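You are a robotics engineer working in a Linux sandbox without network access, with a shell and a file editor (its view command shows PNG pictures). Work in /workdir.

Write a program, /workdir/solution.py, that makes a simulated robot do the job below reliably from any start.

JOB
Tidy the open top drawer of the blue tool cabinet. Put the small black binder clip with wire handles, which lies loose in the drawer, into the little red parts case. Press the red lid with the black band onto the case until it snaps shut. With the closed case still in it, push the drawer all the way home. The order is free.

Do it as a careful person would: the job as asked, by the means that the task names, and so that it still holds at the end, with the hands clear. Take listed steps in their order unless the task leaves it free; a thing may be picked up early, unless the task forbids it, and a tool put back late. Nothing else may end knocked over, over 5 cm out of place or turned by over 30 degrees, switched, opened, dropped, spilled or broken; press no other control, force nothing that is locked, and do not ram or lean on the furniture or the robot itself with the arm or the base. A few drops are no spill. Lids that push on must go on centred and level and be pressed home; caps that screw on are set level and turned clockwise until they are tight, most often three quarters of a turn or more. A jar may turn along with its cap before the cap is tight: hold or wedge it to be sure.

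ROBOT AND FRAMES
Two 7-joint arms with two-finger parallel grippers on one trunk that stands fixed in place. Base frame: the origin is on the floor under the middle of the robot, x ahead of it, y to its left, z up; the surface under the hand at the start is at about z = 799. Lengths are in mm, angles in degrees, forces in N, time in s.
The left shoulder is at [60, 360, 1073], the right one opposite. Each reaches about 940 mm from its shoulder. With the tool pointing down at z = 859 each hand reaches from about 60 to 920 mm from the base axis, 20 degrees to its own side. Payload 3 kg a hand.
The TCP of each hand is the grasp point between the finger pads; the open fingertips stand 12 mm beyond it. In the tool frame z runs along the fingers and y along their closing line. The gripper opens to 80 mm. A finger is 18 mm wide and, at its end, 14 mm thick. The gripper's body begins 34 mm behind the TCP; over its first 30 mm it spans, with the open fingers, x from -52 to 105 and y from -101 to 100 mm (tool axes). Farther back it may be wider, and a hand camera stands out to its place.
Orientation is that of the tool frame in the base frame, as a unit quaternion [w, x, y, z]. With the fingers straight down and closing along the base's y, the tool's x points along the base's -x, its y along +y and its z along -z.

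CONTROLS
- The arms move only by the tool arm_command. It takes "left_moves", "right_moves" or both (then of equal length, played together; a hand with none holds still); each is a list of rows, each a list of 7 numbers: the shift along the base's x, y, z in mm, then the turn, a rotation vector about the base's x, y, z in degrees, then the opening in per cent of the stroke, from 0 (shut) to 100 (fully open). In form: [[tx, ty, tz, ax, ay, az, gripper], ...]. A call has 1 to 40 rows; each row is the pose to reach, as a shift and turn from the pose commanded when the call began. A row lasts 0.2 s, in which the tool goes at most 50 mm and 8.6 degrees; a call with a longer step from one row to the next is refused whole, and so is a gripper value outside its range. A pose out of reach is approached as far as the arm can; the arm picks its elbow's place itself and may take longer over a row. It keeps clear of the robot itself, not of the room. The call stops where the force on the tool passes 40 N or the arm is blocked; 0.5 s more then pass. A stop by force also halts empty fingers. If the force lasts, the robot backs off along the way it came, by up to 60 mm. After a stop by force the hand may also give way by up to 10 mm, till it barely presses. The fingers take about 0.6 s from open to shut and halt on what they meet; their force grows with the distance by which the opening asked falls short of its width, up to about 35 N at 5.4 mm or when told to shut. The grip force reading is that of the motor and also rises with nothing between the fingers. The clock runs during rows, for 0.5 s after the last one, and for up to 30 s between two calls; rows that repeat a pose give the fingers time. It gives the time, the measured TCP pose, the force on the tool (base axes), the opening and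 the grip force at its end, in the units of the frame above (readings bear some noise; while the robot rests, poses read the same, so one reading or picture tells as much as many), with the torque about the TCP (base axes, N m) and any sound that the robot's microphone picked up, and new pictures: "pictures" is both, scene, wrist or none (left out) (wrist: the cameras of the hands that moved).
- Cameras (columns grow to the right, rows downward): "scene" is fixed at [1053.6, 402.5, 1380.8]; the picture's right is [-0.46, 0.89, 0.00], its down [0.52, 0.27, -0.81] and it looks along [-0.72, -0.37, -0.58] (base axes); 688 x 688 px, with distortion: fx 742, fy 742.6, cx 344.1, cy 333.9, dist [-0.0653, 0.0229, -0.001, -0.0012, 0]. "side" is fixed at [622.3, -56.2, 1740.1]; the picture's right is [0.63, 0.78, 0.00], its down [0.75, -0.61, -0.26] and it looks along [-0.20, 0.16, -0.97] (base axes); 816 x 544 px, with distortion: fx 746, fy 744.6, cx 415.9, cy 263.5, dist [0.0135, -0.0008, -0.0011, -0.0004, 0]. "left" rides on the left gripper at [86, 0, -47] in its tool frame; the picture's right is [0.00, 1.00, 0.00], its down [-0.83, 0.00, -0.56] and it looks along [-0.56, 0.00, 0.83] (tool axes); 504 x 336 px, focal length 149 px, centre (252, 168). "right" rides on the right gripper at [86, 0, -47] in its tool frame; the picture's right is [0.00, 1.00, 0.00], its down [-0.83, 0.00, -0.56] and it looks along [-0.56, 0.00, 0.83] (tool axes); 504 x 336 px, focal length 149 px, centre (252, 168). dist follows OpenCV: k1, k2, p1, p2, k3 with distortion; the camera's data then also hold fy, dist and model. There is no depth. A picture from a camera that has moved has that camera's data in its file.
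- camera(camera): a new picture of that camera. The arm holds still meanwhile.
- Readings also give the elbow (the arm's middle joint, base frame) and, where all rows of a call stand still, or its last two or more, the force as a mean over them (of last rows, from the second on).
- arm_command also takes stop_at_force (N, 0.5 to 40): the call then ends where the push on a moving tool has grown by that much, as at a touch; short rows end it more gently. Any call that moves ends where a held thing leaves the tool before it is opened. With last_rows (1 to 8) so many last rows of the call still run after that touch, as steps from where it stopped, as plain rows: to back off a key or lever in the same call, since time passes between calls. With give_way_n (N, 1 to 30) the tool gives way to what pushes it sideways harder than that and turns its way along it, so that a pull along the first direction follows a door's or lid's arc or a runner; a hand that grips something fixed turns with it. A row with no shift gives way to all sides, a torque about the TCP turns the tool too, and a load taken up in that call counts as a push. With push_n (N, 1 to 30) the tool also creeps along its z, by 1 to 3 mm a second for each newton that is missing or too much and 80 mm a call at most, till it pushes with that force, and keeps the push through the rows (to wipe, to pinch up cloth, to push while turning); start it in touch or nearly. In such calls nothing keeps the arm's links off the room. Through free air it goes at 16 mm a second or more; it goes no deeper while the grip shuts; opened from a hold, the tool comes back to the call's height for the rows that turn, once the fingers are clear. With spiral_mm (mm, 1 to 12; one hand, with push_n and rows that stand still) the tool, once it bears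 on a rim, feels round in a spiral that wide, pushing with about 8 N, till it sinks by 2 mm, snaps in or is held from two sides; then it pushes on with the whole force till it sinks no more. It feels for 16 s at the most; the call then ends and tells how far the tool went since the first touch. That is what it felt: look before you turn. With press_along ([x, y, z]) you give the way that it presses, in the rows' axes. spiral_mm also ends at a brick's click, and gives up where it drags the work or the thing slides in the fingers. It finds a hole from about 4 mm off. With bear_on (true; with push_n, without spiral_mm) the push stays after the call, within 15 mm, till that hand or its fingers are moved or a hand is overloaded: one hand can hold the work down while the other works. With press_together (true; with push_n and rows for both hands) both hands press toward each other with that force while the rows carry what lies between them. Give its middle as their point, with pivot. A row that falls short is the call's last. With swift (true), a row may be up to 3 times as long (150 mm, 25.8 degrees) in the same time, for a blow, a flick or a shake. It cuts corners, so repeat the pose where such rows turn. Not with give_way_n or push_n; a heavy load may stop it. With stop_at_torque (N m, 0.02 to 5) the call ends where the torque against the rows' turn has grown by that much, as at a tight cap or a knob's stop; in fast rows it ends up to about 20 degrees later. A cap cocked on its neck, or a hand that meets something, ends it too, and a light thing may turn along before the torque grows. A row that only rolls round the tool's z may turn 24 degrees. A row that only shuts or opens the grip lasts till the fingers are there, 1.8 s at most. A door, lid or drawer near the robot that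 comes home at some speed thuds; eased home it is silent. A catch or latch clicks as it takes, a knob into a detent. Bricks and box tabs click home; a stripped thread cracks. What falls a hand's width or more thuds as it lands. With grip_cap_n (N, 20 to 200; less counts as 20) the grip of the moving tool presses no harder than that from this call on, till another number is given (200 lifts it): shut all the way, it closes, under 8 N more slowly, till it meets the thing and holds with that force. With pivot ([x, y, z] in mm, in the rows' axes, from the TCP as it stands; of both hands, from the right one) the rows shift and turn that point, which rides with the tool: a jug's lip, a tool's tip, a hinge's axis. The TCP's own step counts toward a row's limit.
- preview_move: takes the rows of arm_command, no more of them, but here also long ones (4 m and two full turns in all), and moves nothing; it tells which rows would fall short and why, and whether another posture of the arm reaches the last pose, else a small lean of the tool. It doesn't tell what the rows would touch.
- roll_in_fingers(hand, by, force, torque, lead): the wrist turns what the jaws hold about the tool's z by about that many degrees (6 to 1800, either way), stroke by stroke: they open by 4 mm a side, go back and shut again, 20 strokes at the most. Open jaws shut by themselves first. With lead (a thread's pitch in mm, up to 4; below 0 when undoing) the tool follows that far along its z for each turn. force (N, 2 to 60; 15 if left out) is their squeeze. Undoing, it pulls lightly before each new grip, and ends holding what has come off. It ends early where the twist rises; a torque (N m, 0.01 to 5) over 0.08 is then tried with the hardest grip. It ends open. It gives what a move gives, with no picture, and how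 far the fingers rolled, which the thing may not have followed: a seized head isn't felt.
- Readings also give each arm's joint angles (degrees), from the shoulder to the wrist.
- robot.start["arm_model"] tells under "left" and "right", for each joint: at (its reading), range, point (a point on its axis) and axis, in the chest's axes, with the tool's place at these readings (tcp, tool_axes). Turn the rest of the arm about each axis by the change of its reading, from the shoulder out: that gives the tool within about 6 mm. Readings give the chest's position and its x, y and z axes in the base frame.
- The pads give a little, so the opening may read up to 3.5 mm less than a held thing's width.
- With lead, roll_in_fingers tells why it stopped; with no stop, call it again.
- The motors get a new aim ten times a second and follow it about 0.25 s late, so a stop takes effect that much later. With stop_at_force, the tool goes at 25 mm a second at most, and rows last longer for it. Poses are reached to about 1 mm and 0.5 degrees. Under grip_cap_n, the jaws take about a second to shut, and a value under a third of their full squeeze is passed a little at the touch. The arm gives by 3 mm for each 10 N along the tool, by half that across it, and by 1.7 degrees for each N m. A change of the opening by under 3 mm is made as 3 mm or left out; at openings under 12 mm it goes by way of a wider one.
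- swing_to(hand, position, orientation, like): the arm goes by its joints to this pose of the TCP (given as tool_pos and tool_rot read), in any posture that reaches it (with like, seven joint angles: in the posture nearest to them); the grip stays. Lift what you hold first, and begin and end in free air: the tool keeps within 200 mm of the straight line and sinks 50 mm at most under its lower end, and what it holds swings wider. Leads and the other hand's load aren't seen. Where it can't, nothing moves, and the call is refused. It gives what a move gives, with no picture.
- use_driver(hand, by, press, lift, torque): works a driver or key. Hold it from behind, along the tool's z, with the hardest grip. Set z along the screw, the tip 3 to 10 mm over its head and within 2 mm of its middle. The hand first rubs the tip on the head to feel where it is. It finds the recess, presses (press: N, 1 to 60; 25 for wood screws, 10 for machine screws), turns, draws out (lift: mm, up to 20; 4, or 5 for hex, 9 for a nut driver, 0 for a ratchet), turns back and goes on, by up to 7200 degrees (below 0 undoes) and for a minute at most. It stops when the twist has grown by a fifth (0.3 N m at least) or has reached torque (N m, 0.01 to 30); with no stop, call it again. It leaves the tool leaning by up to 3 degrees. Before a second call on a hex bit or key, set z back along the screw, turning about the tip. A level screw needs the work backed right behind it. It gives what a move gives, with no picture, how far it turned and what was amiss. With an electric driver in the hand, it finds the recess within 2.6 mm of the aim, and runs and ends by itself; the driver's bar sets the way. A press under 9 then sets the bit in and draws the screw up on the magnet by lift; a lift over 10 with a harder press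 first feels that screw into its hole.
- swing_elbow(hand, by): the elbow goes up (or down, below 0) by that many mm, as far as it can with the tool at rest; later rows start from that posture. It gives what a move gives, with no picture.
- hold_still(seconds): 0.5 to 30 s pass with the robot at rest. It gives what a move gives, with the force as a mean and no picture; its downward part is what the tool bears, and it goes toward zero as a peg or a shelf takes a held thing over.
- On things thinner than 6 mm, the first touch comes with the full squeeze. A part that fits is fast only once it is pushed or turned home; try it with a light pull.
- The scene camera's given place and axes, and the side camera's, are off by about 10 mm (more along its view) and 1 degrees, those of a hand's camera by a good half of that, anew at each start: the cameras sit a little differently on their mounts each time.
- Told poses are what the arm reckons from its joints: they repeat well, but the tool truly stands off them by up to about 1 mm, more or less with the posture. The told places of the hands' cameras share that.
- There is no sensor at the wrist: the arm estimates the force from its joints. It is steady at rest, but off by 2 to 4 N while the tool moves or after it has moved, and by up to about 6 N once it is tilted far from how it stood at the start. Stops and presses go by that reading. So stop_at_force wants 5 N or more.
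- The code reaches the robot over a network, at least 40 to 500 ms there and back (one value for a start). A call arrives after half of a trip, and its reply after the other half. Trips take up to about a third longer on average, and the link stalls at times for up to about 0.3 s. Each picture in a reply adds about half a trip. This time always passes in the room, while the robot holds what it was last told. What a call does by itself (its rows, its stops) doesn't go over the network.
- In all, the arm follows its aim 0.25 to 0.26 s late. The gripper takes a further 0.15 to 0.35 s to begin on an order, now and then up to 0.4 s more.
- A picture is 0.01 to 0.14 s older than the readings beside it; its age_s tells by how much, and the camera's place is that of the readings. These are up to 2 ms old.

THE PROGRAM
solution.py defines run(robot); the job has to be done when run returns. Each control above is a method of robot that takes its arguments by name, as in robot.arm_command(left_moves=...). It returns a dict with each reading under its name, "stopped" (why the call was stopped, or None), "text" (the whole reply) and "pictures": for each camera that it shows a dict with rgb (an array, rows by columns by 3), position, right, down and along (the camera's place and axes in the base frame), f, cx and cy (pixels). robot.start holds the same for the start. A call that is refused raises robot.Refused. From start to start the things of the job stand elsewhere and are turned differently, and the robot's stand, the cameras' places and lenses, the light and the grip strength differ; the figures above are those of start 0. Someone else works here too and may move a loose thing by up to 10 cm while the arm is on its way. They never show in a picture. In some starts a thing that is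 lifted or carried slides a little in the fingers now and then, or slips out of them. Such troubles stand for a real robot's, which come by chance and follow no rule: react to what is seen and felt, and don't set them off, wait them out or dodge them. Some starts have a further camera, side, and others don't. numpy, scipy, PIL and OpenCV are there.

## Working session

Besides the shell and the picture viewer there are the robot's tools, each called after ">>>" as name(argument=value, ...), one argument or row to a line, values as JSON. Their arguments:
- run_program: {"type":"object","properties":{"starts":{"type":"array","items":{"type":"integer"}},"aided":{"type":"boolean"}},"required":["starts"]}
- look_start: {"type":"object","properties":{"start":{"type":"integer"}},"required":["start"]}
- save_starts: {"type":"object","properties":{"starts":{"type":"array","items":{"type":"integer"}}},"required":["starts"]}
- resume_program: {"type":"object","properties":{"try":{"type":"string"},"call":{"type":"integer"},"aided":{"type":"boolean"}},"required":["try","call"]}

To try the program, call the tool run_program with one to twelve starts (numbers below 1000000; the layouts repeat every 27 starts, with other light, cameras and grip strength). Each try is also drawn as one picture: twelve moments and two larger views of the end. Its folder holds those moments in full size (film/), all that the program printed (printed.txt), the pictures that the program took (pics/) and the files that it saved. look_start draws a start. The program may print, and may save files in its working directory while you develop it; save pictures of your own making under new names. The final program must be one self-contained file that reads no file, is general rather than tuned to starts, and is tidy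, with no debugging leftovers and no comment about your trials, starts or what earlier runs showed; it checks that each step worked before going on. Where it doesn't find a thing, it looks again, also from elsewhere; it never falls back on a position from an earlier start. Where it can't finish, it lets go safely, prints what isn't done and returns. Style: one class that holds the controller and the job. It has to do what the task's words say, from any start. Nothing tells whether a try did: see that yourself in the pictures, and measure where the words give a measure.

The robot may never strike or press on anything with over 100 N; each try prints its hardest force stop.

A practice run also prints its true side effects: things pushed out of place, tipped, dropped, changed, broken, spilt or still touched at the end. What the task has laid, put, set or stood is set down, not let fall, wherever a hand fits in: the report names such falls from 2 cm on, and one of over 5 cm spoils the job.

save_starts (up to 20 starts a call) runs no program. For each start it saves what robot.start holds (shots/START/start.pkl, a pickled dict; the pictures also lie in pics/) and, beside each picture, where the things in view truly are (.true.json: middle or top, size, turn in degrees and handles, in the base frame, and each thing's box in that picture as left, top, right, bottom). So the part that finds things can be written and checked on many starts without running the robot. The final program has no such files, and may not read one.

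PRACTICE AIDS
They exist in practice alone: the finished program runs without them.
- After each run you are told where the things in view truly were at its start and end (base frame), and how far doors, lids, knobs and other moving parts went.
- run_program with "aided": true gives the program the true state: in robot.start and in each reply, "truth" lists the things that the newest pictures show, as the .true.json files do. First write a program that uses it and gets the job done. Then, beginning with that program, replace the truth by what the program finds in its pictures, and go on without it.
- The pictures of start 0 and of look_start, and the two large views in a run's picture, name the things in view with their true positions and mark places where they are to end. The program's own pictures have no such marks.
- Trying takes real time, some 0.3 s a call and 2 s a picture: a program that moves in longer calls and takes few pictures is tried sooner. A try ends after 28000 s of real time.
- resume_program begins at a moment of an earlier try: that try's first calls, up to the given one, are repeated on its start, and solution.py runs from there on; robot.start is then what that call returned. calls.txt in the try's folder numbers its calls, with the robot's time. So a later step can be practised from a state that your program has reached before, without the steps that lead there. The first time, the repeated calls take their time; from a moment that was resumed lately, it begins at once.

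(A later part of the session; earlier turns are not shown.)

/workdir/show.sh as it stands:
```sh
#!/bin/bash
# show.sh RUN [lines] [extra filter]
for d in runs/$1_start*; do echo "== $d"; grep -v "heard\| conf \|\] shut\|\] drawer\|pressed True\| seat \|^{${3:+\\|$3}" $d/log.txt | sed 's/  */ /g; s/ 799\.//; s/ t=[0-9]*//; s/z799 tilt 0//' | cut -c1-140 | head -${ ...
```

```bash
cd /workdir; ./show.sh 022 30 "found lid\|in case True\|surveyed\|found case\|pick lid\|pick clip\|set down\|job is done" | cut -c1-130
```

```text
== runs/022_start12
[44] found clip [48.5 41. 2. ] lying 0.49 err [-2 2 0] 
[44] drag clip [48.5 41. 2. ] left [ 70. 96.6 819.9 -30. 30. 0. ] open 80.0 by [76.6 64.3 0. ]
Setback: no clear way to park the left hand
[76] found clip [51.1 42.1 4. ] lying 0.55 0.28 0.14 err [-1 0 2] 
[76] drag clip [51.1 42.1 4. ] left [ 72.1 97.7 819.9 -30. 30. 0. ] open 80.0 by [76.6 64.3 0. ]
[102] found clip [51.5 42. 4. ] lying 0.47 0.20 0.18 err [-2 0 2] 
[102] drag clip [51.5 42. 4. ] left [ 72.5 97.6 819.9 -30. 30. 0. ] open 80.0 by [76.6 64.3 0. ]
[123] found clip [51.5 42. 4. ] lying 0.42 0.18 0.15 err [-2 0 2] 
[123] drag clip [51.5 42. 4. ] left [ 80.7 80.2 820.9 -45. 15. 0. ] open 80.0 by [76.6 64.3 0. ]
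[148] found clip [51.5 42. 2. ] lying 0.51 0.23 0.19 err [-2 0 0] 
[148] drag clip [51.5 42. 2. ] left [ 37.1 100.9 819.9 -165. -30. 0. ] open 80.0 by [76.6 64.3 0. ]
[171] found clip [52.5 43. 2. ] lying 0.45 0.16 0.14 err [-2 1 1] 
[171] drag clip [52.5 43. 2. ] left [ 81.3 94.2 818.9 -45. 15. 0. ] open 80.0 by [76.6 64.3 0. ]
[195] found clip [53.5 42. 0. ] lying 0.43 0.15 0.15 err [-2 0 -1] 
[195] drag clip [53.5 42. 0. ] left [ 82.8 93.2 818.9 -45. 15. 0. ] open 80.0 by [76.6 64.3 0. ]
[221] found clip [53.5 42. 2. ] lying 0.52 0.23 0.16 err [-2 0 1] 
[221] drag clip [53.5 42. 2. ] right [ 82.7 80.2 820.9 -45. 15. 0. ] open 80.0 by [76.6 64.3 0. ]
[244] found clip [53.5 43. 2. ] lying 0.64 0.28 0.14 err [-1 0 1] 
[244] drag clip [53.5 43. 2. ] left [ 83.2 68.2 823.9 -45. 15. 0. ] open 80.0 by [76.6 64.3 0. ]
[268] found clip [53.5 43. 2. ] lying 0.44 0.25 0.11 err [-1 1 1] 
[268] drag clip [53.5 43. 2. ] left [ 49.8 56.1 819.6 -165. -24. 0. ] open 0.0 by [76.6 64.3 0. ]
[279] NOT FOUND clip lying ['0.29', '0.12'] 
[291] found clip [53.5 43. 2. ] lying 0.49 0.19 0.18 err [-2 1 1] 
[291] drag clip [53.5 43. 2. ] left [ 82.3 94.2 818.9 -45. 15. 0. ] open 80.0 by [76.6 64.3 0. ]
[318] found clip [59.5 46. 2. ] lying 0.54 0.28 0.18 err [-2 0 1] 
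[318] drag clip [59.5 46. 2. ] left [ 88.3 97.2 818.9 -45. 15. 0. ] open 80.0 by [76.6 64.3 0. ]
[341] found clip [60.5 46. 2. ] lying 0.56 0.25 0.12 err [-2 1 1] 
[341] drag clip [60.5 46. 2. ] left [ 57.1 58.3 819.6 -150. -24. 0. ] open 0.0 by [76.6 64.3 0. ]
[353] NOT FOUND clip lying ['0.26', '0.11'] 
[366] found clip [61.1 45.1 0. ] lying 0.55 0.30 0.15 err [-2 0 -1] 
== runs/022_start13
[43] found clip [ 93.5 113. -176. ] lying 0.54 err [0 0 1] 
[51] OPEN WIDER True 350 370.4
[51] drag clip [ 93.5 113. -176. ] right [118. 58.3 817. 30. 0. 0. ] open 80.0 by [65.8 23.9 0. ]
[71] found clip [ 142.5 133. -176. ] lying 0.55 0.22 0.19 err [0 1 1] 
 [96] !! stopped in row 7 (left hand): the held thing left the tool; the commanded pose is now the measured one
Setback: the left hand was stopped: stopped in row 7 (left hand): the held thing left the tool; the commanded pose is now the meas
== runs/022_start14
[39] found clip [229.4 161.7 -22. ] lying 0.47 err [-1 0 2] 
== runs/022_start16
[42] found clip [ 74.8 -46.9 116. ] lying 0.53 err [0 0 2] 
[49] DOUBT clip ['0.51', '0.18'] err [52 24 3] 
Setback: the clip is no longer where it was
[61] found clip [ 55.3 -101. 114. ] lying 0.59 err [0 0 1] 
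 [88] !! stopped in row 5 (left hand): the held thing left the tool; the commanded pose is now the measured one
Setback: the left hand was stopped: stopped in row 5 (left hand): the held thing left the tool; the commanded pose is now the meas
 [101] !! stopped in row 5 (left hand): the held thing left the tool; the commanded pose is now the measured one
Setback: the left hand was stopped: stopped in row 5 (left hand): the held thing left the tool; the commanded pose is now the meas
== runs/022_start17
[38] found clip [ 78. -26.4 -156. ] lying 0.49 err [1 0 2] 
[46] OPEN WIDER True 351 371.0
[46] pick case left [245.7 -75.9 838. -16.6 0. 0. ] w 3
 [55] !! stopped in row 1 (left hand): the held thing left the tool; the commanded pose is now the measured one
[62] drag clip [ 78. -26.4 -156. ] left [ 83.7 -39.2 817. -165. 0. 0. ] open 0.0 by [70. 0. 0.]
[80] found clip [ 77.4 -27.7 -160. ] lying 0.50 0.23 0.21 err [ 0 0 -2] 
[80] drag clip [ 77.4 -27.7 -160. ] left [ 82.2 -40.8 817. -150. 0. 0. ] open 0.0 by [70. 0. 0.]
[100] found clip [ 83.4 -27.7 -160. ] lying 0.48 0.23 0.21 err [-1 0 -2] 
[100] drag clip [ 83.4 -27.7 -160. ] left [ 88.2 -40.8 817. -150. 0. 0. ] open 0.0 by [70. 0. 0.]
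[119] found clip [ 86.3 -28.6 -160. ] lying 0.53 0.22 0.18 err [-1 -1 -2] 
[119] drag clip [ 86.3 -28.6 -160. ] left [ 91. -41.8 817. -150. 0. 0. ] open 0.0 by [65.8 23.9 0. ]
[141] found clip [ 141.8 -8.6 -158. ] lying 0.48 0.22 0.17 err [ 0 -1 0] 
Setback: the case cannot be reached with the clip in hand
[164] in case False lying 0.82 [799.0, 816.0]
[176] found clip [ 143.1 -7.2 -156. ] lying 0.56 0.28 0.16 err [ 2 -2 2] 
[176] pinch0 clip [ 143.1 -7.2 -156. ] right [137. 6.5 812.5 114. 0. 0. ] open 60.0 by [30.6 25.7 0. ]
[195] in case False lying 0.67 [799.0, 816.0]
[208] found clip [ 173.1 20.4 -156. ] lying 0.56 0.25 0.15 err [ 0 0 -1] 
[208] pick case right [228.9 -70.8 838. -25.8 0. 0. ] w 3
== runs/022_start18
[38] found clip [ 217.3 -27.2 -172. ] lying 0.52 err [0 0 0] 
[38] drag clip [ 217.3 -27.2 -172. ] left [219.3 -41.1 817. -30. 0. 0. ] open 0.0 by [-50. 86.6 0. ]
[59] found clip [ 166.3 59. -172. ] lying 0.57 0.19 0.13 err [-2 1 0] 
== runs/022_start19
[40] found clip [ 27.5 -59. 176. ] lying 0.32 err [-1 1 0] 
[40] drag clip [ 27.5 -59. 176. ] right [ 32.7 -45. 825.9 165. -30. 0. ] open 0.0 by [94. 34.2 0. ]
[61] found clip [ 37.5 -57. 178. ] lying 0.50 0.23 0.17 err [-1 0 0] 
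[61] drag clip [ 37.5 -57. 178. ] left [ 35.3 -71.5 819.9 -165. -30. 0. ] open 0.0 by [94. 34.2 0. ]
[79] found clip [123.5 -26. 178. ] lying 0.52 0.30 0.19 err [-1 0 0] 
== runs/022_start32
[38] found clip [74.6 85.3 28. ] lying 0.23 err [ -12 27 -171] 
[46] OPEN WIDER True 351 370.5
[46] pinch0 clip [74.6 85.3 28. ] left [ 83.3 69.5 815.4 -42. 30. 0. ] open 60.0 by [ 65. -112.6 0. ]
[49] DOUBT clip ['0.23', '0.59'] err [ -11 27 -171] 
Setback: the clip is no longer where it was
[60] found clip [ 84.5 58. -162. ] lying 0.52 err [-1 0 -1] 
[60] drag clip [ 84.5 58. -162. ] left [ 88.8 44.7 817. -165. 0. 0. ] open 0.0 by [ 76.6 -64.3 0. ]
[81] found clip [ 84.3 58.3 -162. ] lying 0.52 0.29 0.12 err [-1 0 -1] 
[81] pick case right [ 258. -172.3 838. -17.6 0. 0. ] w 3
 [88] !! stopped in row 2 (right hand): the held thing left the tool; the commanded pose is now the measured one
Setback: the right hand was stopped: stopped in row 2 (right hand): the held thing left the tool; the commanded pose is now the me
[95] pinch0 clip [ 84.3 58.3 -162. ] right [ 93.4 39. 815.4 -52. 30. 0. ] open 40.0 by [ 76.6 -64.3 0. ]
[118] found clip [ 155.2 -6.5 -142. ] lying 0.58 0.26 0.18 err [ 0 -1 1] 
 [126] !! stopped in row 7 (left hand): the held thing left the tool; the commanded pose is now the measured one
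Setback: the left hand was stopped: stopped in row 7 (left hand): the held thing left the tool; the commanded pose is now the meas
[132] in case False lying 0.70 [799.0, 816.0]
[142] found clip [ 207.8 -57.4 -108. ] lying 0.57 0.23 0.15 err [-1 -1 0] 
== runs/022_start34
[39] found clip [ 31.7 259.4 44. ] lying 0.45 err [1 0 0] 
[47] OPEN WIDER True 350 369.8
[47] drag clip [ 31.7 259.4 44. ] left [ 37.2 191.7 829.6 -180. -24. 0. ] open 80.0 by [ 99.6 -83.6 0. ]
[66] found clip [ 34.2 257.6 44. ] lying 0.45 0.25 0.14 err [ 0 0 -1] 
[66] drag clip [ 34.2 257.6 44. ] left [ 39.6 189.9 829.6 -180. -24. 0. ] open 80.0 by [ 99.6 -83.6 0. ]
[77] NOT FOUND clip lying ['0.26', '0.14'] 
[89] found clip [ 35. 256.2 44. ] lying 0.46 0.28 0.18 err [ 1 1 -2] 
[89] drag clip [ 35. 256.2 44. ] left [ 42.1 188.5 829.9 -180. -30. 0. ] open 80.0 by [ 99.6 -83.6 0. ]
[100] NOT FOUND clip lying ['0.21', '0.14'] 
[115] found clip [ 35.9 253.2 46. ] lying 0.48 0.26 0.14 err [ 0 1 -1] 
[115] drag clip [ 35.9 253.2 46. ] left [ 40. 192.2 825.9 180. -30. 0. ] open 80.0 by [ 99.6 -83.6 0. ]
[132] found clip [ 48.2 242.2 50. ] lying 0.48 0.24 0.14 err [ 2 1 -1] 
[132] drag clip [ 48.2 242.2 50. ] left [ 69.6 189.1 822. -165. 0. 0. ] open 80.0 by [ 99.6 -83.6 0. ]
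[150] found clip [ 56.3 232.5 54. ] lying 0.51 0.26 0.19 err [ 2 -1 2] 
[150] drag clip [ 56.3 232.5 54. ] left [ 40.1 188.6 821.6 165. -24. 0. ] open 80.0 by [ 99.6 -83.6 0. ]
[171] found clip [156.2 155. 62. ] lying 0.54 0.25 0.14 err [0 1 0] 
[171] pinch0 clip [156.2 155. 62. ] right [139.5 163.9 812.5 -28. 0. 0. ] open 40.0 by [ 30.6 -25.7 0. ]
[195] found clip [186.6 128.8 62. ] lying 0.57 0.24 0.18 err [1 0 1] 
== runs/022_start37
[37] found clip [ 265.6 186.6 -148. ] lying 0.52 err [ 1 -1 -1] 
[45] OPEN WIDER True 351 369.6
```

```bash
cd /workdir && ls && wc -l dev/part_*.py && cat solution.py && cat show.sh && cat t7.py
```

```text
build.py
dev
dev_bak1
dev_bak2
ds.py
ed.py
fake.py
grain.pkl
he3.npy
mont.py
mounts.pkl
o1.txt
o2.txt
o36.txt
pics
runs
shots
show.sh
solution.py
start0
summ.py
t1.py
t10.py
t11.py
t12.py
t13.py
t14.py
t2.py
t20.py
t21.py
t22.py
t23.py
t24.py
t25.py
t26.py
t27.py
t28.py
t29.py
t3.py
t30.py
t31.py
t32.py
t33.py
t34.py
t35.py
t36.py
t37.py
t38.py
t39.py
t4.py
t40.py
t41.py
t42.py
t43.py
t44.py
t45.py
t5.py
t6.py
t7.py
t8.py
t9.py
viz
  182 dev/part_0_head.py
  283 dev/part_1_robot.py
  351 dev/part_2_pictures.py
  240 dev/part_2_see.py
  621 dev/part_3_job.py
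 1677 total
import sys; sys.path.insert(0,'/workdir/dev')
import aided
def run(robot): aided.go(robot)
#!/bin/bash
# show.sh RUN [lines] [extra filter]
for d in runs/$1_start*; do echo "== $d"; grep -v "heard\| conf \|\] shut\|\] drawer\|pressed True\| seat \|^{${3:+\\|$3}" $d/log.txt | sed 's/  */ /g; s/ 799\.//; s/ t=[0-9]*//; s/z799 tilt 0//' | cut -c1-140 | head -${2:-30}; done
import pickle,sys,numpy as np
sys.path.insert(0,'dev')
np.set_printoptions(precision=1,suppress=True,linewidth=200)
run,a,b=sys.argv[1],int(sys.argv[2]),int(sys.argv[3]); h=sys.argv[4] if len(sys.argv)>4 else 'left'
name=sys.argv[5] if len(sys.argv)>5 else 'binder clip'
L=pickle.load(open(f'runs/{run}/log.pkl','rb'))
for i in range(a,min(b+1,len(L))):
    n,k,r,T=L[i]; t=T.get(name,{})
    if n=='camera': print(i,'camera',k,t.get('centre'),t.get('yaw'),t.get('tilt')); continue
    kk={x:(y if not x.endswith('moves') else (len(y),np.round(y[-1],1).tolist())) for x,y in k.items()}
    print(i,n,kk,'\n    ->',np.array(r[h+'_tool_pos']),'F',np.array(r[h+'_contact_force']),'w',r[h+'_grip_width'],(r.get('stopped') or '')[:50],'|',t.get('centre'),t.get('yaw'),t.get('tilt'),t.get('foot_top_z'))
```

```bash
cd /workdir && cat dev/part_0_head.py dev/part_1_robot.py
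```

```text
"""Put the binder clip into the parts case, snap the lid on and shut the drawer.

Lengths are in mm, angles in degrees. A hand pose is (x, y, z, yaw, pitch, roll) in the base
frame, with the fingers straight down at zero pitch and roll; a thing's place is (x, y, z, yaw)
of the middle of its foot. The drawer frame has its origin under the middle of the drawer's
inner front wall, u running toward the cabinet and v to the left.
"""
from collections import Counter
from contextlib import contextmanager, suppress
from itertools import compress, islice, product
from types import SimpleNamespace

import cv2
import numpy as np
from scipy import ndimage
from scipy.cluster.hierarchy import fclusterdata
from scipy.optimize import least_squares
from scipy.spatial.transform import Rotation


class DrawerTidier:
    GOALS = {"clip": "putting the clip into the case", "lid": "snapping the lid shut",
             "case": "leaving the shut case in its place", "drawer": "pushing the drawer home"}

    HANDS = ("left", "right")
    SIDE = {"left": 1, "right": -1}
    OTHER = {"left": "right", "right": "left"}
    CAMERAS = ("left", "right", "scene", "side")

    # The furniture, as boxes (low corner, high corner). The cabinet's u counts from its face.
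    FLOOR = 799.0
    HALF_WIDTH = 300.5
    DEPTH = 397.0
    WIDEST = 352.0  # the u of the cabinet's face with the drawer just short of its end stop
    DRAWER = {
        "floor": ((0, -303, 780), (400, 303, FLOOR)),
        "front wall": ((-17, -316, 783), (0, 316, 901)),
        "back wall": ((DEPTH, -303, 780), (400, 303, 901)),
        "left wall": ((0, HALF_WIDTH, 780), (400, 303, 901)),
        "right wall": ((0, -303, 780), (400, -HALF_WIDTH, 901)),
        "panel": ((-17, -315, 901), (-2, 315, 930.5)),
        "handle": ((-51.5, -291, 902), (-18, 291, 927.5)),
    }
    CABINET = {
        "rail": ((0, -339.5, 933), (450, 339.5, 971)),
        "left side": ((0, 316, 0), (450, 339.5, 933)),
        "right side": ((0, -339.5, 0), (450, -316, 933)),
        "lower drawers": ((-34, -316, 0), (450, 316, 780)),
        "oven base": ((0, -250, 971), (500, 250, 1080)),
        "oven door": ((-10, -255, 1080), (500, 255, 1600)),
        "oven dial": ((-26, -184, 1008), (0, -136, 1056)),
        "oven handle": ((-74, -219, 1190), (-10, -191, 1440)),
    }

    # The loose things. The clip's wire handles point along its +y.
    SIZE = {"case": (90.0, 50.0, 40.0), "lid": (92.0, 52.0, 13.5), "clip": (32.0, 53.0, 17.0)}
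    # Their outlines, as (half length, half width, foot, top, rounding, 1 for red or -1 for black).
    SHAPES = {"case": [(45.2, 25.4, 0, 41.6, 4.2, 1)], "lid": [(46.1, 26, 0, 11, 5, 1), (14.8, 26, 10.8, 12.8, 0.5, -1)]}
    RIM = 40.0  # the height of the lid's foot on the case
    JOLT = 8.0  # how far loose things slide on as the drawer shuts itself
    CLIP_BODY_Y = -18.0
    # A quarter of the clip, as lines (start, end, outward way): the spine, the knee and the lip
    # across it, the rim of its open side, and a wire handle.
    CLIP_LINES = (((0, -25.3, 7.6), (15, -25.3, 7.6), (0, -0.7, 0.7)), ((0, -9, 7), (15, -9, 7), (0, 0.3, 1)),
                  ((0, -5, 1), (9, -5, 1), (0, 1, 0)), ((16.3, -24, 7.4), (16.3, -9, 6), (0.7, 0, 0.7)),
                  ((16.3, -25.3, 0), (16.3, -25.3, 7), (0.7, -0.7, 0)), ((13, -5.5, 1), (7, -1.5, 1), (0, 1, 0)),
                  ((5.3, 1, 0.5), (7, 22, 0.5), (1, 0, 0)), ((0, 26, 0.5), (4.5, 26, 0.5), (0, 1, 0)))
    # The ways in which the clip can rest, as turns about its x and y.
    STANCES = {"lying": (-7, 0), "standing": (90, 0), "side": (0, 90)}

    # Mixes of red, green and blue that bring out the edges of things.
    RED, BLUE, LIGHT = (1, -0.55, 0), (-1, 0, 1), (0.3, 0.3, 0)
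    # The scores from which a thing counts as seen.
    SURE = {"case": 0.55, "lid": 0.55, "clip": 0.2}
    # Where the left hand looks over the drawer from, as (v, z, yaw, pitch); the right one mirrors it.
    VIEWPOINTS = ((130, 1010, 0, 20), (200, 930, 80, 15), (40, 930, 60, 10), (110, 930, -80, 15), (0, 990, -50, 0))

    # The robot.
    HAND_CAMERA = (86, 0, -47)
    TIP = 12.0
    FINGER_HALF_WIDTH = 9.0
    FINGER_THICKNESS = 14.0
    STROKE = 80.0
    LEANS = (0, 15, 30, 44, 58, -15, -24, -30)
    MARGIN = 4.0
    TRAVEL_MARGIN = 8.0
    ARM_MARGIN = 8.0
    # How far a fixed camera and a hand camera may sit off their told place and axes.
    MOUNT_SPREAD = ((8, 8, 14, 0.8, 0.8, 0.8), (4, 4, 5, 0.5, 0.5, 0.5))

    def __init__(self, robot):
        self.robot = robot
        self.reading = robot.start
        self.sounds = []
        chest = np.array(robot.start["chest position"])
        self.arms = {}
        for hand in self.HANDS:
            model = {key: np.array(value, float) for key, value in robot.start["arm_model"][hand].items()}
            model["point"] += chest
            model["tcp"] += chest
            self.arms[hand] = SimpleNamespace(**model, pose=np.zeros(6), parked=False, load=None,
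                                              opening=self.gap(hand))
            self.arms[hand].pose = self.measured(hand)
        self.mounts = {name: np.zeros(6) for name in self.CAMERAS}
        self.drawer = np.zeros(4)
        self.face = 0.0
        self.marks = np.zeros((0, 3))
        self.things = {}
        self.doubted = {}
        self.size = dict(self.SIZE)
        self.stance = "lying"
        self.held = None
        self.touched = False
        self.lifted = False
        self.case_home = None
        self.draws = 0
        self.chance = np.random.default_rng(0)
        self.done = dict.fromkeys(self.GOALS, False)

    # ------------------------------------------------------------------ geometry

    @staticmethod
    def wrap(angle, period=360.0):
        return (angle + period / 2) % period - period / 2

    @staticmethod
    def angle(first, second):
        return np.degrees(np.arctan2(np.linalg.norm(np.cross(first, second)), np.dot(first, second)))

    @staticmethod
    def turned(points, yaw):
        """Points turned about the vertical."""
        cos, sin = np.cos(np.radians(yaw)), np.sin(np.radians(yaw))
        x, y, z = np.moveaxis(np.asarray(points, float), -1, 0)
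        return np.stack(np.broadcast_arrays(cos * x - sin * y, sin * x + cos * y, z), -1)

    def from_frame(self, place, points):
        place = np.asarray(place, float)
        return self.turned(points, place[..., 3]) + place[..., :3]

    def into_frame(self, place, points):
        return self.turned(np.asarray(points, float) - place[:3], -place[3])

    @staticmethod
    def tool_axes(poses):
        angles = np.asarray(poses, float)[..., [3, 5, 4]]
        return Rotation.from_euler("ZXY", angles, degrees=True).as_matrix() * [-1, 1, -1]

    @staticmethod
    def raised(pose, height):
        return pose + [0, 0, height, 0, 0, 0]

    def outline(self, name):
        length, width, height = self.size[name]
        return (-length / 2, -width / 2, 0), (length / 2, width / 2, height)

    def clip_lines(self, stance, step=5.0):
        """The clip's lines as (points, direction, outward way), about the middle of its foot."""
        turn = Rotation.from_euler("xy", self.STANCES[stance], degrees=True).as_matrix()
        lines = np.vstack([np.array(self.CLIP_LINES) * (x, 1, z) for x in (1, -1) for z in (1, -1)]) @ turn.T
        ends = lines[:, :2].reshape(-1, 3)
        lines[:, :2] -= np.r_[(ends.min(0) + ends.max(0))[:2] / 2, ends[:, 2].min()]
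        counts = np.ceil(np.linalg.norm(lines[:, 1] - lines[:, 0], axis=1) / step)
        return [(start + np.outer((np.arange(count) + 0.5) / count, end - start), end - start, outward)
                for (start, end, outward), count in zip(lines, counts)]

    def furniture(self):
        """The drawer's and the cabinet's boxes as name: (frame, low corner, high corner)."""
        cabinet = np.r_[self.from_frame(self.drawer, (self.face, 0, 0)), self.drawer[3]]
        boxes = {name: (self.drawer, *box) for name, box in self.DRAWER.items()}
        return boxes | {name: (cabinet, *box) for name, box in self.CABINET.items()}

    def obstacles(self):
        return self.furniture() | {name: (place, *self.outline(name)) for name, place in self.things.items()}

    def distance(self, points, box):
        """Signed distance of points from a box."""
        frame, low, high = box
        local = self.into_frame(frame, points)
        beyond = np.maximum(low - local, local - high)
        return np.linalg.norm(np.maximum(beyond, 0), axis=-1) + np.minimum(beyond.max(-1), 0)

    # ------------------------------------------------------------------ the robot's shape

    def finger_balls(self, opening, side):
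        """Balls (x, y, z, radius) in the tool frame that outline one finger."""
        levels = ((10, 14), (2, 14), (-6, 16), (-14, 21), (-22, 25), (-32, 28))
        return np.array([(x, side * (opening / 2 + y), z, 2)
                         for z, thickness in levels for x in (-7, 7) for y in (2, thickness - 2)])

    @staticmethod
    def hand_parts():
        """Balls in the tool frame that outline the palm, its block, the camera and the flange."""
        across, upward = np.linspace(-97, 96, 14), np.linspace(-41, -120, 7)
        palm = [(x * (1 + (-41 - z) / 120), y, z, 6) for x in (-14, 14) for y in across for z in upward
                if y in across[[0, -1]] or z in upward[[0, 3, -1]]]
        block = [(-48, y, z, 5) for y in (-14, 0, 14) for z in (-48, -63, -78)]
        camera = [(x, y, z, 5) for y in (-9, 9) for x, z in ((92, -48), (105, -57), (97, -71), (83, -62))]
        stalk = [(x, 0, z, 8) for x, z in ((72, -70), (58, -78), (44, -86))]
        flange = [(0, 0, z, r) for z, r in ((-100, 36), (-130, 46), (-165, 47), (-200, 48), (-225, 47))]
        flange += [(34 * np.cos(angle), 34 * np.sin(angle), -254, 15) for angle in np.arange(10) * np.pi / 5]
        return [np.array(part, float) for part in (palm, block, camera + stalk, flange)]

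    def chain(self, hand, joints):
        """Joint points, joint axes, TCP and tool axes at these joint angles."""
        arm = self.arms[hand]
        steps = Rotation.from_rotvec(arm.axis * (joints - arm.at)[:, None], degrees=True).as_matrix()
        turn, shift = np.eye(3), np.zeros(3)
        points, axes = np.empty((7, 3)), np.empty((7, 3))
        for i, step in enumerate(steps):
            points[i], axes[i] = turn @ arm.point[i] + shift, turn @ arm.axis[i]
            turn = turn @ step
            shift = points[i] - turn @ arm.point[i]
        return points, axes, turn @ arm.tcp + shift, turn @ arm.tool_axes.T

    def arm_balls(self, hand, joints):
        """Balls in the base frame that outline the arm from the shoulder to the wrist."""
        points, axes, tcp, tool = self.chain(hand, joints)
        shoulder, upper, elbow, wrist = points[1:5]
        back, aside = axes[4] * np.sign(axes[4] @ (elbow - wrist)), -self.SIDE[hand] * axes[5]
        head = tcp - 207 * tool[:, 2]
        balls = [(shoulder + share * (upper - shoulder), 68) for share in (0.25, 0.5, 0.75)]
        balls += [(elbow + out * axes[3], 62) for out in (-55, 0, 55)]
        balls += [(wrist + far * back + out * aside, radius) for far, out, radius in (
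            (300, 0, 62), (250, 0, 62), (200, 20, 60), (150, 65, 38), (105, 85, 38), (60, 90, 42),
            (0, 85, 52), (0, 40, 52), (0, -5, 52))]
        balls += [((wrist + head) / 2 + 15 * aside, 52), (head + 25 * aside, 46)]
        return np.array([(*centre, radius) for centre, radius in balls])

    def follow(self, hand, joints, poses):
        """The joint angles that the arm passes along the poses; None if it cannot follow them."""
        low, high = self.arms[hand].range.T + [[8], [-8]]
        low[3] = 40
        low, high = np.minimum(low, joints - 1), np.maximum(high, joints + 1)
        track = []
        for pose, goal in zip(poses, self.tool_axes(poses)):
            points, axes, tcp, tool = self.chain(hand, joints)
            error = np.r_[(pose[:3] - tcp) / 1000, np.cross(tool.T, goal.T).sum(0) / 2]
            jacobian = np.r_[np.cross(axes, (tcp - points) / 1000).T, axes.T]
            step = np.degrees(jacobian.T @ np.linalg.solve(jacobian @ jacobian.T + 1e-5 * np.eye(6), error))
            joints = joints + step
            if abs(step).max() > 16 or (joints < low).any() or (joints > high).any():
                return None
            track.append(joints)
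        return track

    def room_around(self, balls, boxes):
        """For each set of balls, the least distance from the boxes."""
        room = np.full(balls.shape[:-2], 999.0)
        corners = np.array(list(product(*zip(balls.min((0, 1))[:3], balls.max((0, 1))[:3]))))
        for box in boxes:
            local = self.into_frame(box[0], corners)
            if (local.min(0) - box[2]).max() < 100 and (box[1] - local.max(0)).max() < 100:
                room = np.minimum(room, (self.distance(balls[..., :3], box) - balls[..., 3]).min(-1))
        return room

    def hand_room(self, poses, opening, touch=(), load=None, boxes=None):
        """Free room round the hand at each pose; fingers and load may meet the boxes named in touch."""
        poses = np.atleast_2d(poses)
        boxes = boxes or self.obstacles()
        axes = self.tool_axes(poses)

        def placed(balls):
            centres = balls[:, :3] @ axes.transpose(0, 2, 1) + poses[:, None, :3]
            return np.dstack([centres, np.broadcast_to(balls[:, 3], centres.shape[:2])])

        tips = [self.finger_balls(opening, side) for side in (-1, 1)] + ([] if load is None else [load])
        others = [box for name, box in boxes.items() if name not in touch]
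        return np.minimum(self.room_around(placed(np.vstack(self.hand_parts())), boxes.values()),
                          self.room_around(placed(np.vstack(tips)), others))

    def arm_room(self, hand, track, boxes=None):
        balls = np.array([self.arm_balls(hand, joints) for joints in track])
        return self.room_around(balls, (boxes or self.obstacles()).values())

    # ------------------------------------------------------------------ planning

    @staticmethod
    def between(stops, step=15.0, turn=5.0):
        """Poses from the first stop on through the others, at most a step and a turn apart."""
        poses = []
        for start, end in zip(stops, stops[1:]):
            change = end - start
            count = np.ceil(max(np.linalg.norm(change[:3]) / step, np.linalg.norm(change[3:]) / turn, 1))
            poses += [start + change * i / count for i in range(1, int(count) + 1)]
        return np.array(poses)

    def detours(self, pose):
        """Ways out from a pose into the free air over the drawer, the shortest first."""
        u, v, z = self.into_frame(self.drawer, pose[:3])

        def inward(to_u, height, upright):
            spot = self.from_frame(self.drawer, (to_u, np.clip(v, -170, 170), max(z, height)))
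            return np.r_[spot, pose[3], pose[4:] * (1 - upright)]

        middle = self.face / 2
        back = pose - np.r_[70 * self.tool_axes(pose)[:, 2], 0, 0, 0]
        return [[], [inward(middle, 885, 1)], [self.raised(pose, max(985 - z, 30))], [back],
                [back, inward(middle, 940, 1)], [inward(middle - 40, 1010, 1)], [inward(20, 1060, 0.5)],
                [np.r_[self.from_frame(self.drawer, (u - 90, v, max(z, 1010))), pose[3:]]]]

    def route(self, hand, goal, opening, load=None, onward=()):
        """Stops that bring the hand to the goal clear of everything, such that it can go onward."""
        start, joints = self.arms[hand].pose, self.joints(hand)
        boxes = self.obstacles()
        direct = self.follow(hand, joints, self.between([start, goal, *onward]))
        if direct is not None and self.arm_room(hand, direct[-1:])[0] < 0:
            return None
        need = min(self.TRAVEL_MARGIN, self.hand_room([start, goal], opening, load=load).min() - 1)
        arm_need = min(self.ARM_MARGIN, self.arm_room(hand, [joints])[0] - 1)

        def clear(*stops):
            if len(stops) < 2:
                return True
            return self.hand_room(self.between(stops), opening, load=load, boxes=boxes).min() >= need

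        if direct is not None and clear(start, goal) and self.arm_room(hand, direct).min() >= arm_need:
            return [goal]
        outs = [way for way in self.detours(start) if clear(start, *way)]
        ins = [way[::-1] for way in self.detours(goal) if clear(goal, *way)]
        routes = [[start, *out, *back, goal] for out, back in product(outs, ins)][1:]
        routes.sort(key=lambda stops: np.linalg.norm(np.diff(stops, axis=0)[:, :3], axis=1).sum())
        for stops in islice((stops for stops in routes if clear(*stops)), 2 if direct is None else 6):
            track = self.follow(hand, joints, self.between([*stops, *onward]))
            if track is not None and self.arm_room(hand, track, boxes).min() >= arm_need:
                return stops[1:]
        return None

    def aimed(self, hand, pose):
        """The pose with the yaw that the wrist can reach, and a measure of how awkward it is."""
        head, shoulder = pose[:3] - 207 * self.tool_axes(pose)[:, 2], self.arms[hand].point[1]
        reach = head - shoulder
        bearing = np.degrees(np.arctan2(reach[1], reach[0]))
        twist = self.wrap(pose[3] - bearing + 45)
        stretch = np.linalg.norm(reach)
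        awkward = max(abs(twist) - 120, 0) * 0.6 + max(stretch - 680, 300 - stretch, 0) * 0.25
        if abs(twist) > 168 or stretch > 800 or np.linalg.norm(head - shoulder * (1, -1, 1)) < 280:
            awkward = np.inf
        return np.r_[pose[:3], bearing - 45 + twist, pose[4:]], awkward

    def plans(self, options, touch=(), hands=HANDS, load=None, rise=0.0, tries=30):
        """Feasible plans for the options, the best first.

        An option has a pose, an opening and a cost, and may have poses to go onward through. Its
        plan adds the hand, the hover pose that lies rise away from it and the route to there.
        """
        unmoved = {name: box for name, box in self.obstacles().items() if name not in touch or name == "floor"}
        ranked = []
        for opening in {option.opening for option in options}:
            group = [option for option in options if option.opening == opening]
            poses = np.array([option.pose for option in group])
            rooms = self.hand_room(poses, opening, touch, load)
            going = (rooms >= self.MARGIN) & [hasattr(option, "onward") for option in group]
            if going.any():
                ends = poses[going] + [option.onward[-1] for option in compress(group, going)]
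                rooms[going] = np.minimum(rooms[going], self.hand_room(ends, opening, touch, load, unmoved))
            for option, room in zip(group, rooms):
                for hand in hands if room >= self.MARGIN else ():
                    pose, awkward = self.aimed(hand, option.pose)
                    arm = self.arms[hand]
                    cost = (option.cost + awkward + 2.0 * max(16 - room, 0) + 10 * arm.parked
                            + 0.02 * abs(pose[3] - arm.pose[3]))
                    if np.isfinite(cost):
                        ranked.append((cost, hand, pose, option))
        for cost, hand, pose, option in sorted(ranked, key=lambda entry: entry[0])[:tries]:
            onward = [pose + change for change in getattr(option, "onward", ())]
            if onward and self.hand_room(self.between([pose, *onward], step=8), option.opening, touch, load,
                                         unmoved).min() < self.MARGIN - 0.5:
                continue
            for way in (np.array([0, 0, 1.0]), -self.tool_axes(pose)[:, 2]):
                hover = pose + np.r_[way * rise / way[2], 0, 0, 0]
                path = self.between([hover, pose], step=8)
                if self.hand_room(path, option.opening, touch, load).min() >= self.MARGIN - 0.5:
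                    stops = self.route(hand, hover, option.opening, load, [pose, *onward])
                    if stops is not None:
                        yield SimpleNamespace(**vars(option) | dict(hand=hand, pose=pose, hover=hover, stops=stops,
                                                                    touch=touch))
                    break

    def best(self, options, **how):
        return next(self.plans(options, **how), None)

    # ------------------------------------------------------------------ moving

    def joints(self, hand):
        return np.array(self.reading[hand + "_joint angles"], float)

    def gap(self, hand):
        return self.reading[hand + "_grip_width"]

    def measured(self, hand):
        w, x, y, z = self.reading[hand + "_tool_rot"]
        turn = Rotation.from_matrix(Rotation.from_quat([x, y, z, w]).as_matrix() * [-1, 1, -1])
        yaw, roll, pitch = turn.as_euler("ZXY", degrees=True)
        known = self.arms[hand].pose[3]
        return np.r_[self.reading[hand + "_tool_pos"], known + self.wrap(yaw - known), pitch, roll]

    def note(self, reading):
        self.reading = reading
        self.sounds += [line for line in reading["text"].splitlines() if line.startswith("heard")]

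    def heard(self, sound):
        return any(sound in line for line in self.sounds)

    def slide(self, hand, goal, step=40.0, rest=0, **limits):
        """Move straight to the goal. Tells whether the move ran to its end."""
        arm = self.arms[hand]
        poses = self.between([arm.pose, goal], step, turn=7.0)
        poses = np.vstack([poses] + [goal] * rest)
        for first in range(0, len(poses), 24):
            part = poses[first:first + 24]
            turns = Rotation.from_matrix(self.tool_axes(part) @ self.tool_axes(arm.pose).T)
            grip = np.full(len(part), np.clip(100 * arm.opening / self.STROKE, 0, 100))
            rows = np.c_[part[:, :3] - arm.pose[:3], turns.as_rotvec(degrees=True), grip]
            self.note(self.robot.arm_command(**{hand + "_moves": rows.tolist()}, **limits))
            arm.pose, arm.parked = part[-1], False
            if self.reading["stopped"]:
                arm.pose = self.measured(hand)
                return False
        return True

    def move(self, hand, goal, step=40.0, **limits):
        """Move straight through free air; anything in the way is a setback."""
        if not self.slide(hand, goal, step, **limits):
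            raise RuntimeError(f"the {hand} hand was stopped: {self.reading['stopped']}")
        error = self.measured(hand) - goal
        if np.linalg.norm(error[:3]) > 6 or abs(error[3:]).max() > 3:
            self.arms[hand].pose = self.measured(hand)
            raise RuntimeError(f"the {hand} hand fell short of its goal")

    def travel(self, hand, stops):
        """Pass through planned stops, slowly where there is little room."""
        arm = self.arms[hand]
        for goal in stops:
            if abs(goal - arm.pose).max() > 0.3:
                room = self.hand_room(self.between([arm.pose, goal]), arm.opening, load=arm.load).min()
                self.move(hand, goal, np.clip(room, 15, 20 if arm.load is not None else 40))

    def set_grip(self, hand, opening, **limits):
        arm = self.arms[hand]
        if arm.opening != opening:
            arm.opening = opening
            self.slide(hand, arm.pose, rest=2, **limits)

    def park(self, hand):
        """Take the hand out of the way, to its own side of the robot."""
        side = self.SIDE[hand]
        if self.arms[hand].parked:
            return
        for (x, y, z), turn in product(((270, 540, 1130), (200, 620, 1130), (330, 450, 1130)), (0, -60, 60)):
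            goal = np.array([x, side * y, z, side * 30 - 20 + turn, 0, 0], float)
            stops = self.route(hand, goal, self.arms[hand].opening)
            if stops is not None:
                self.travel(hand, stops)
                self.arms[hand].parked = True
                return
        raise RuntimeError(f"no clear way to park the {hand} hand")

    def approach(self, plan):
        """Bring the plan's hand to its hover pose, with the other hand out of the way."""
        self.park(self.OTHER[plan.hand])
        if self.arms[plan.hand].load is None:
            self.arms[plan.hand].opening = plan.opening
        self.travel(plan.hand, plan.stops)
```

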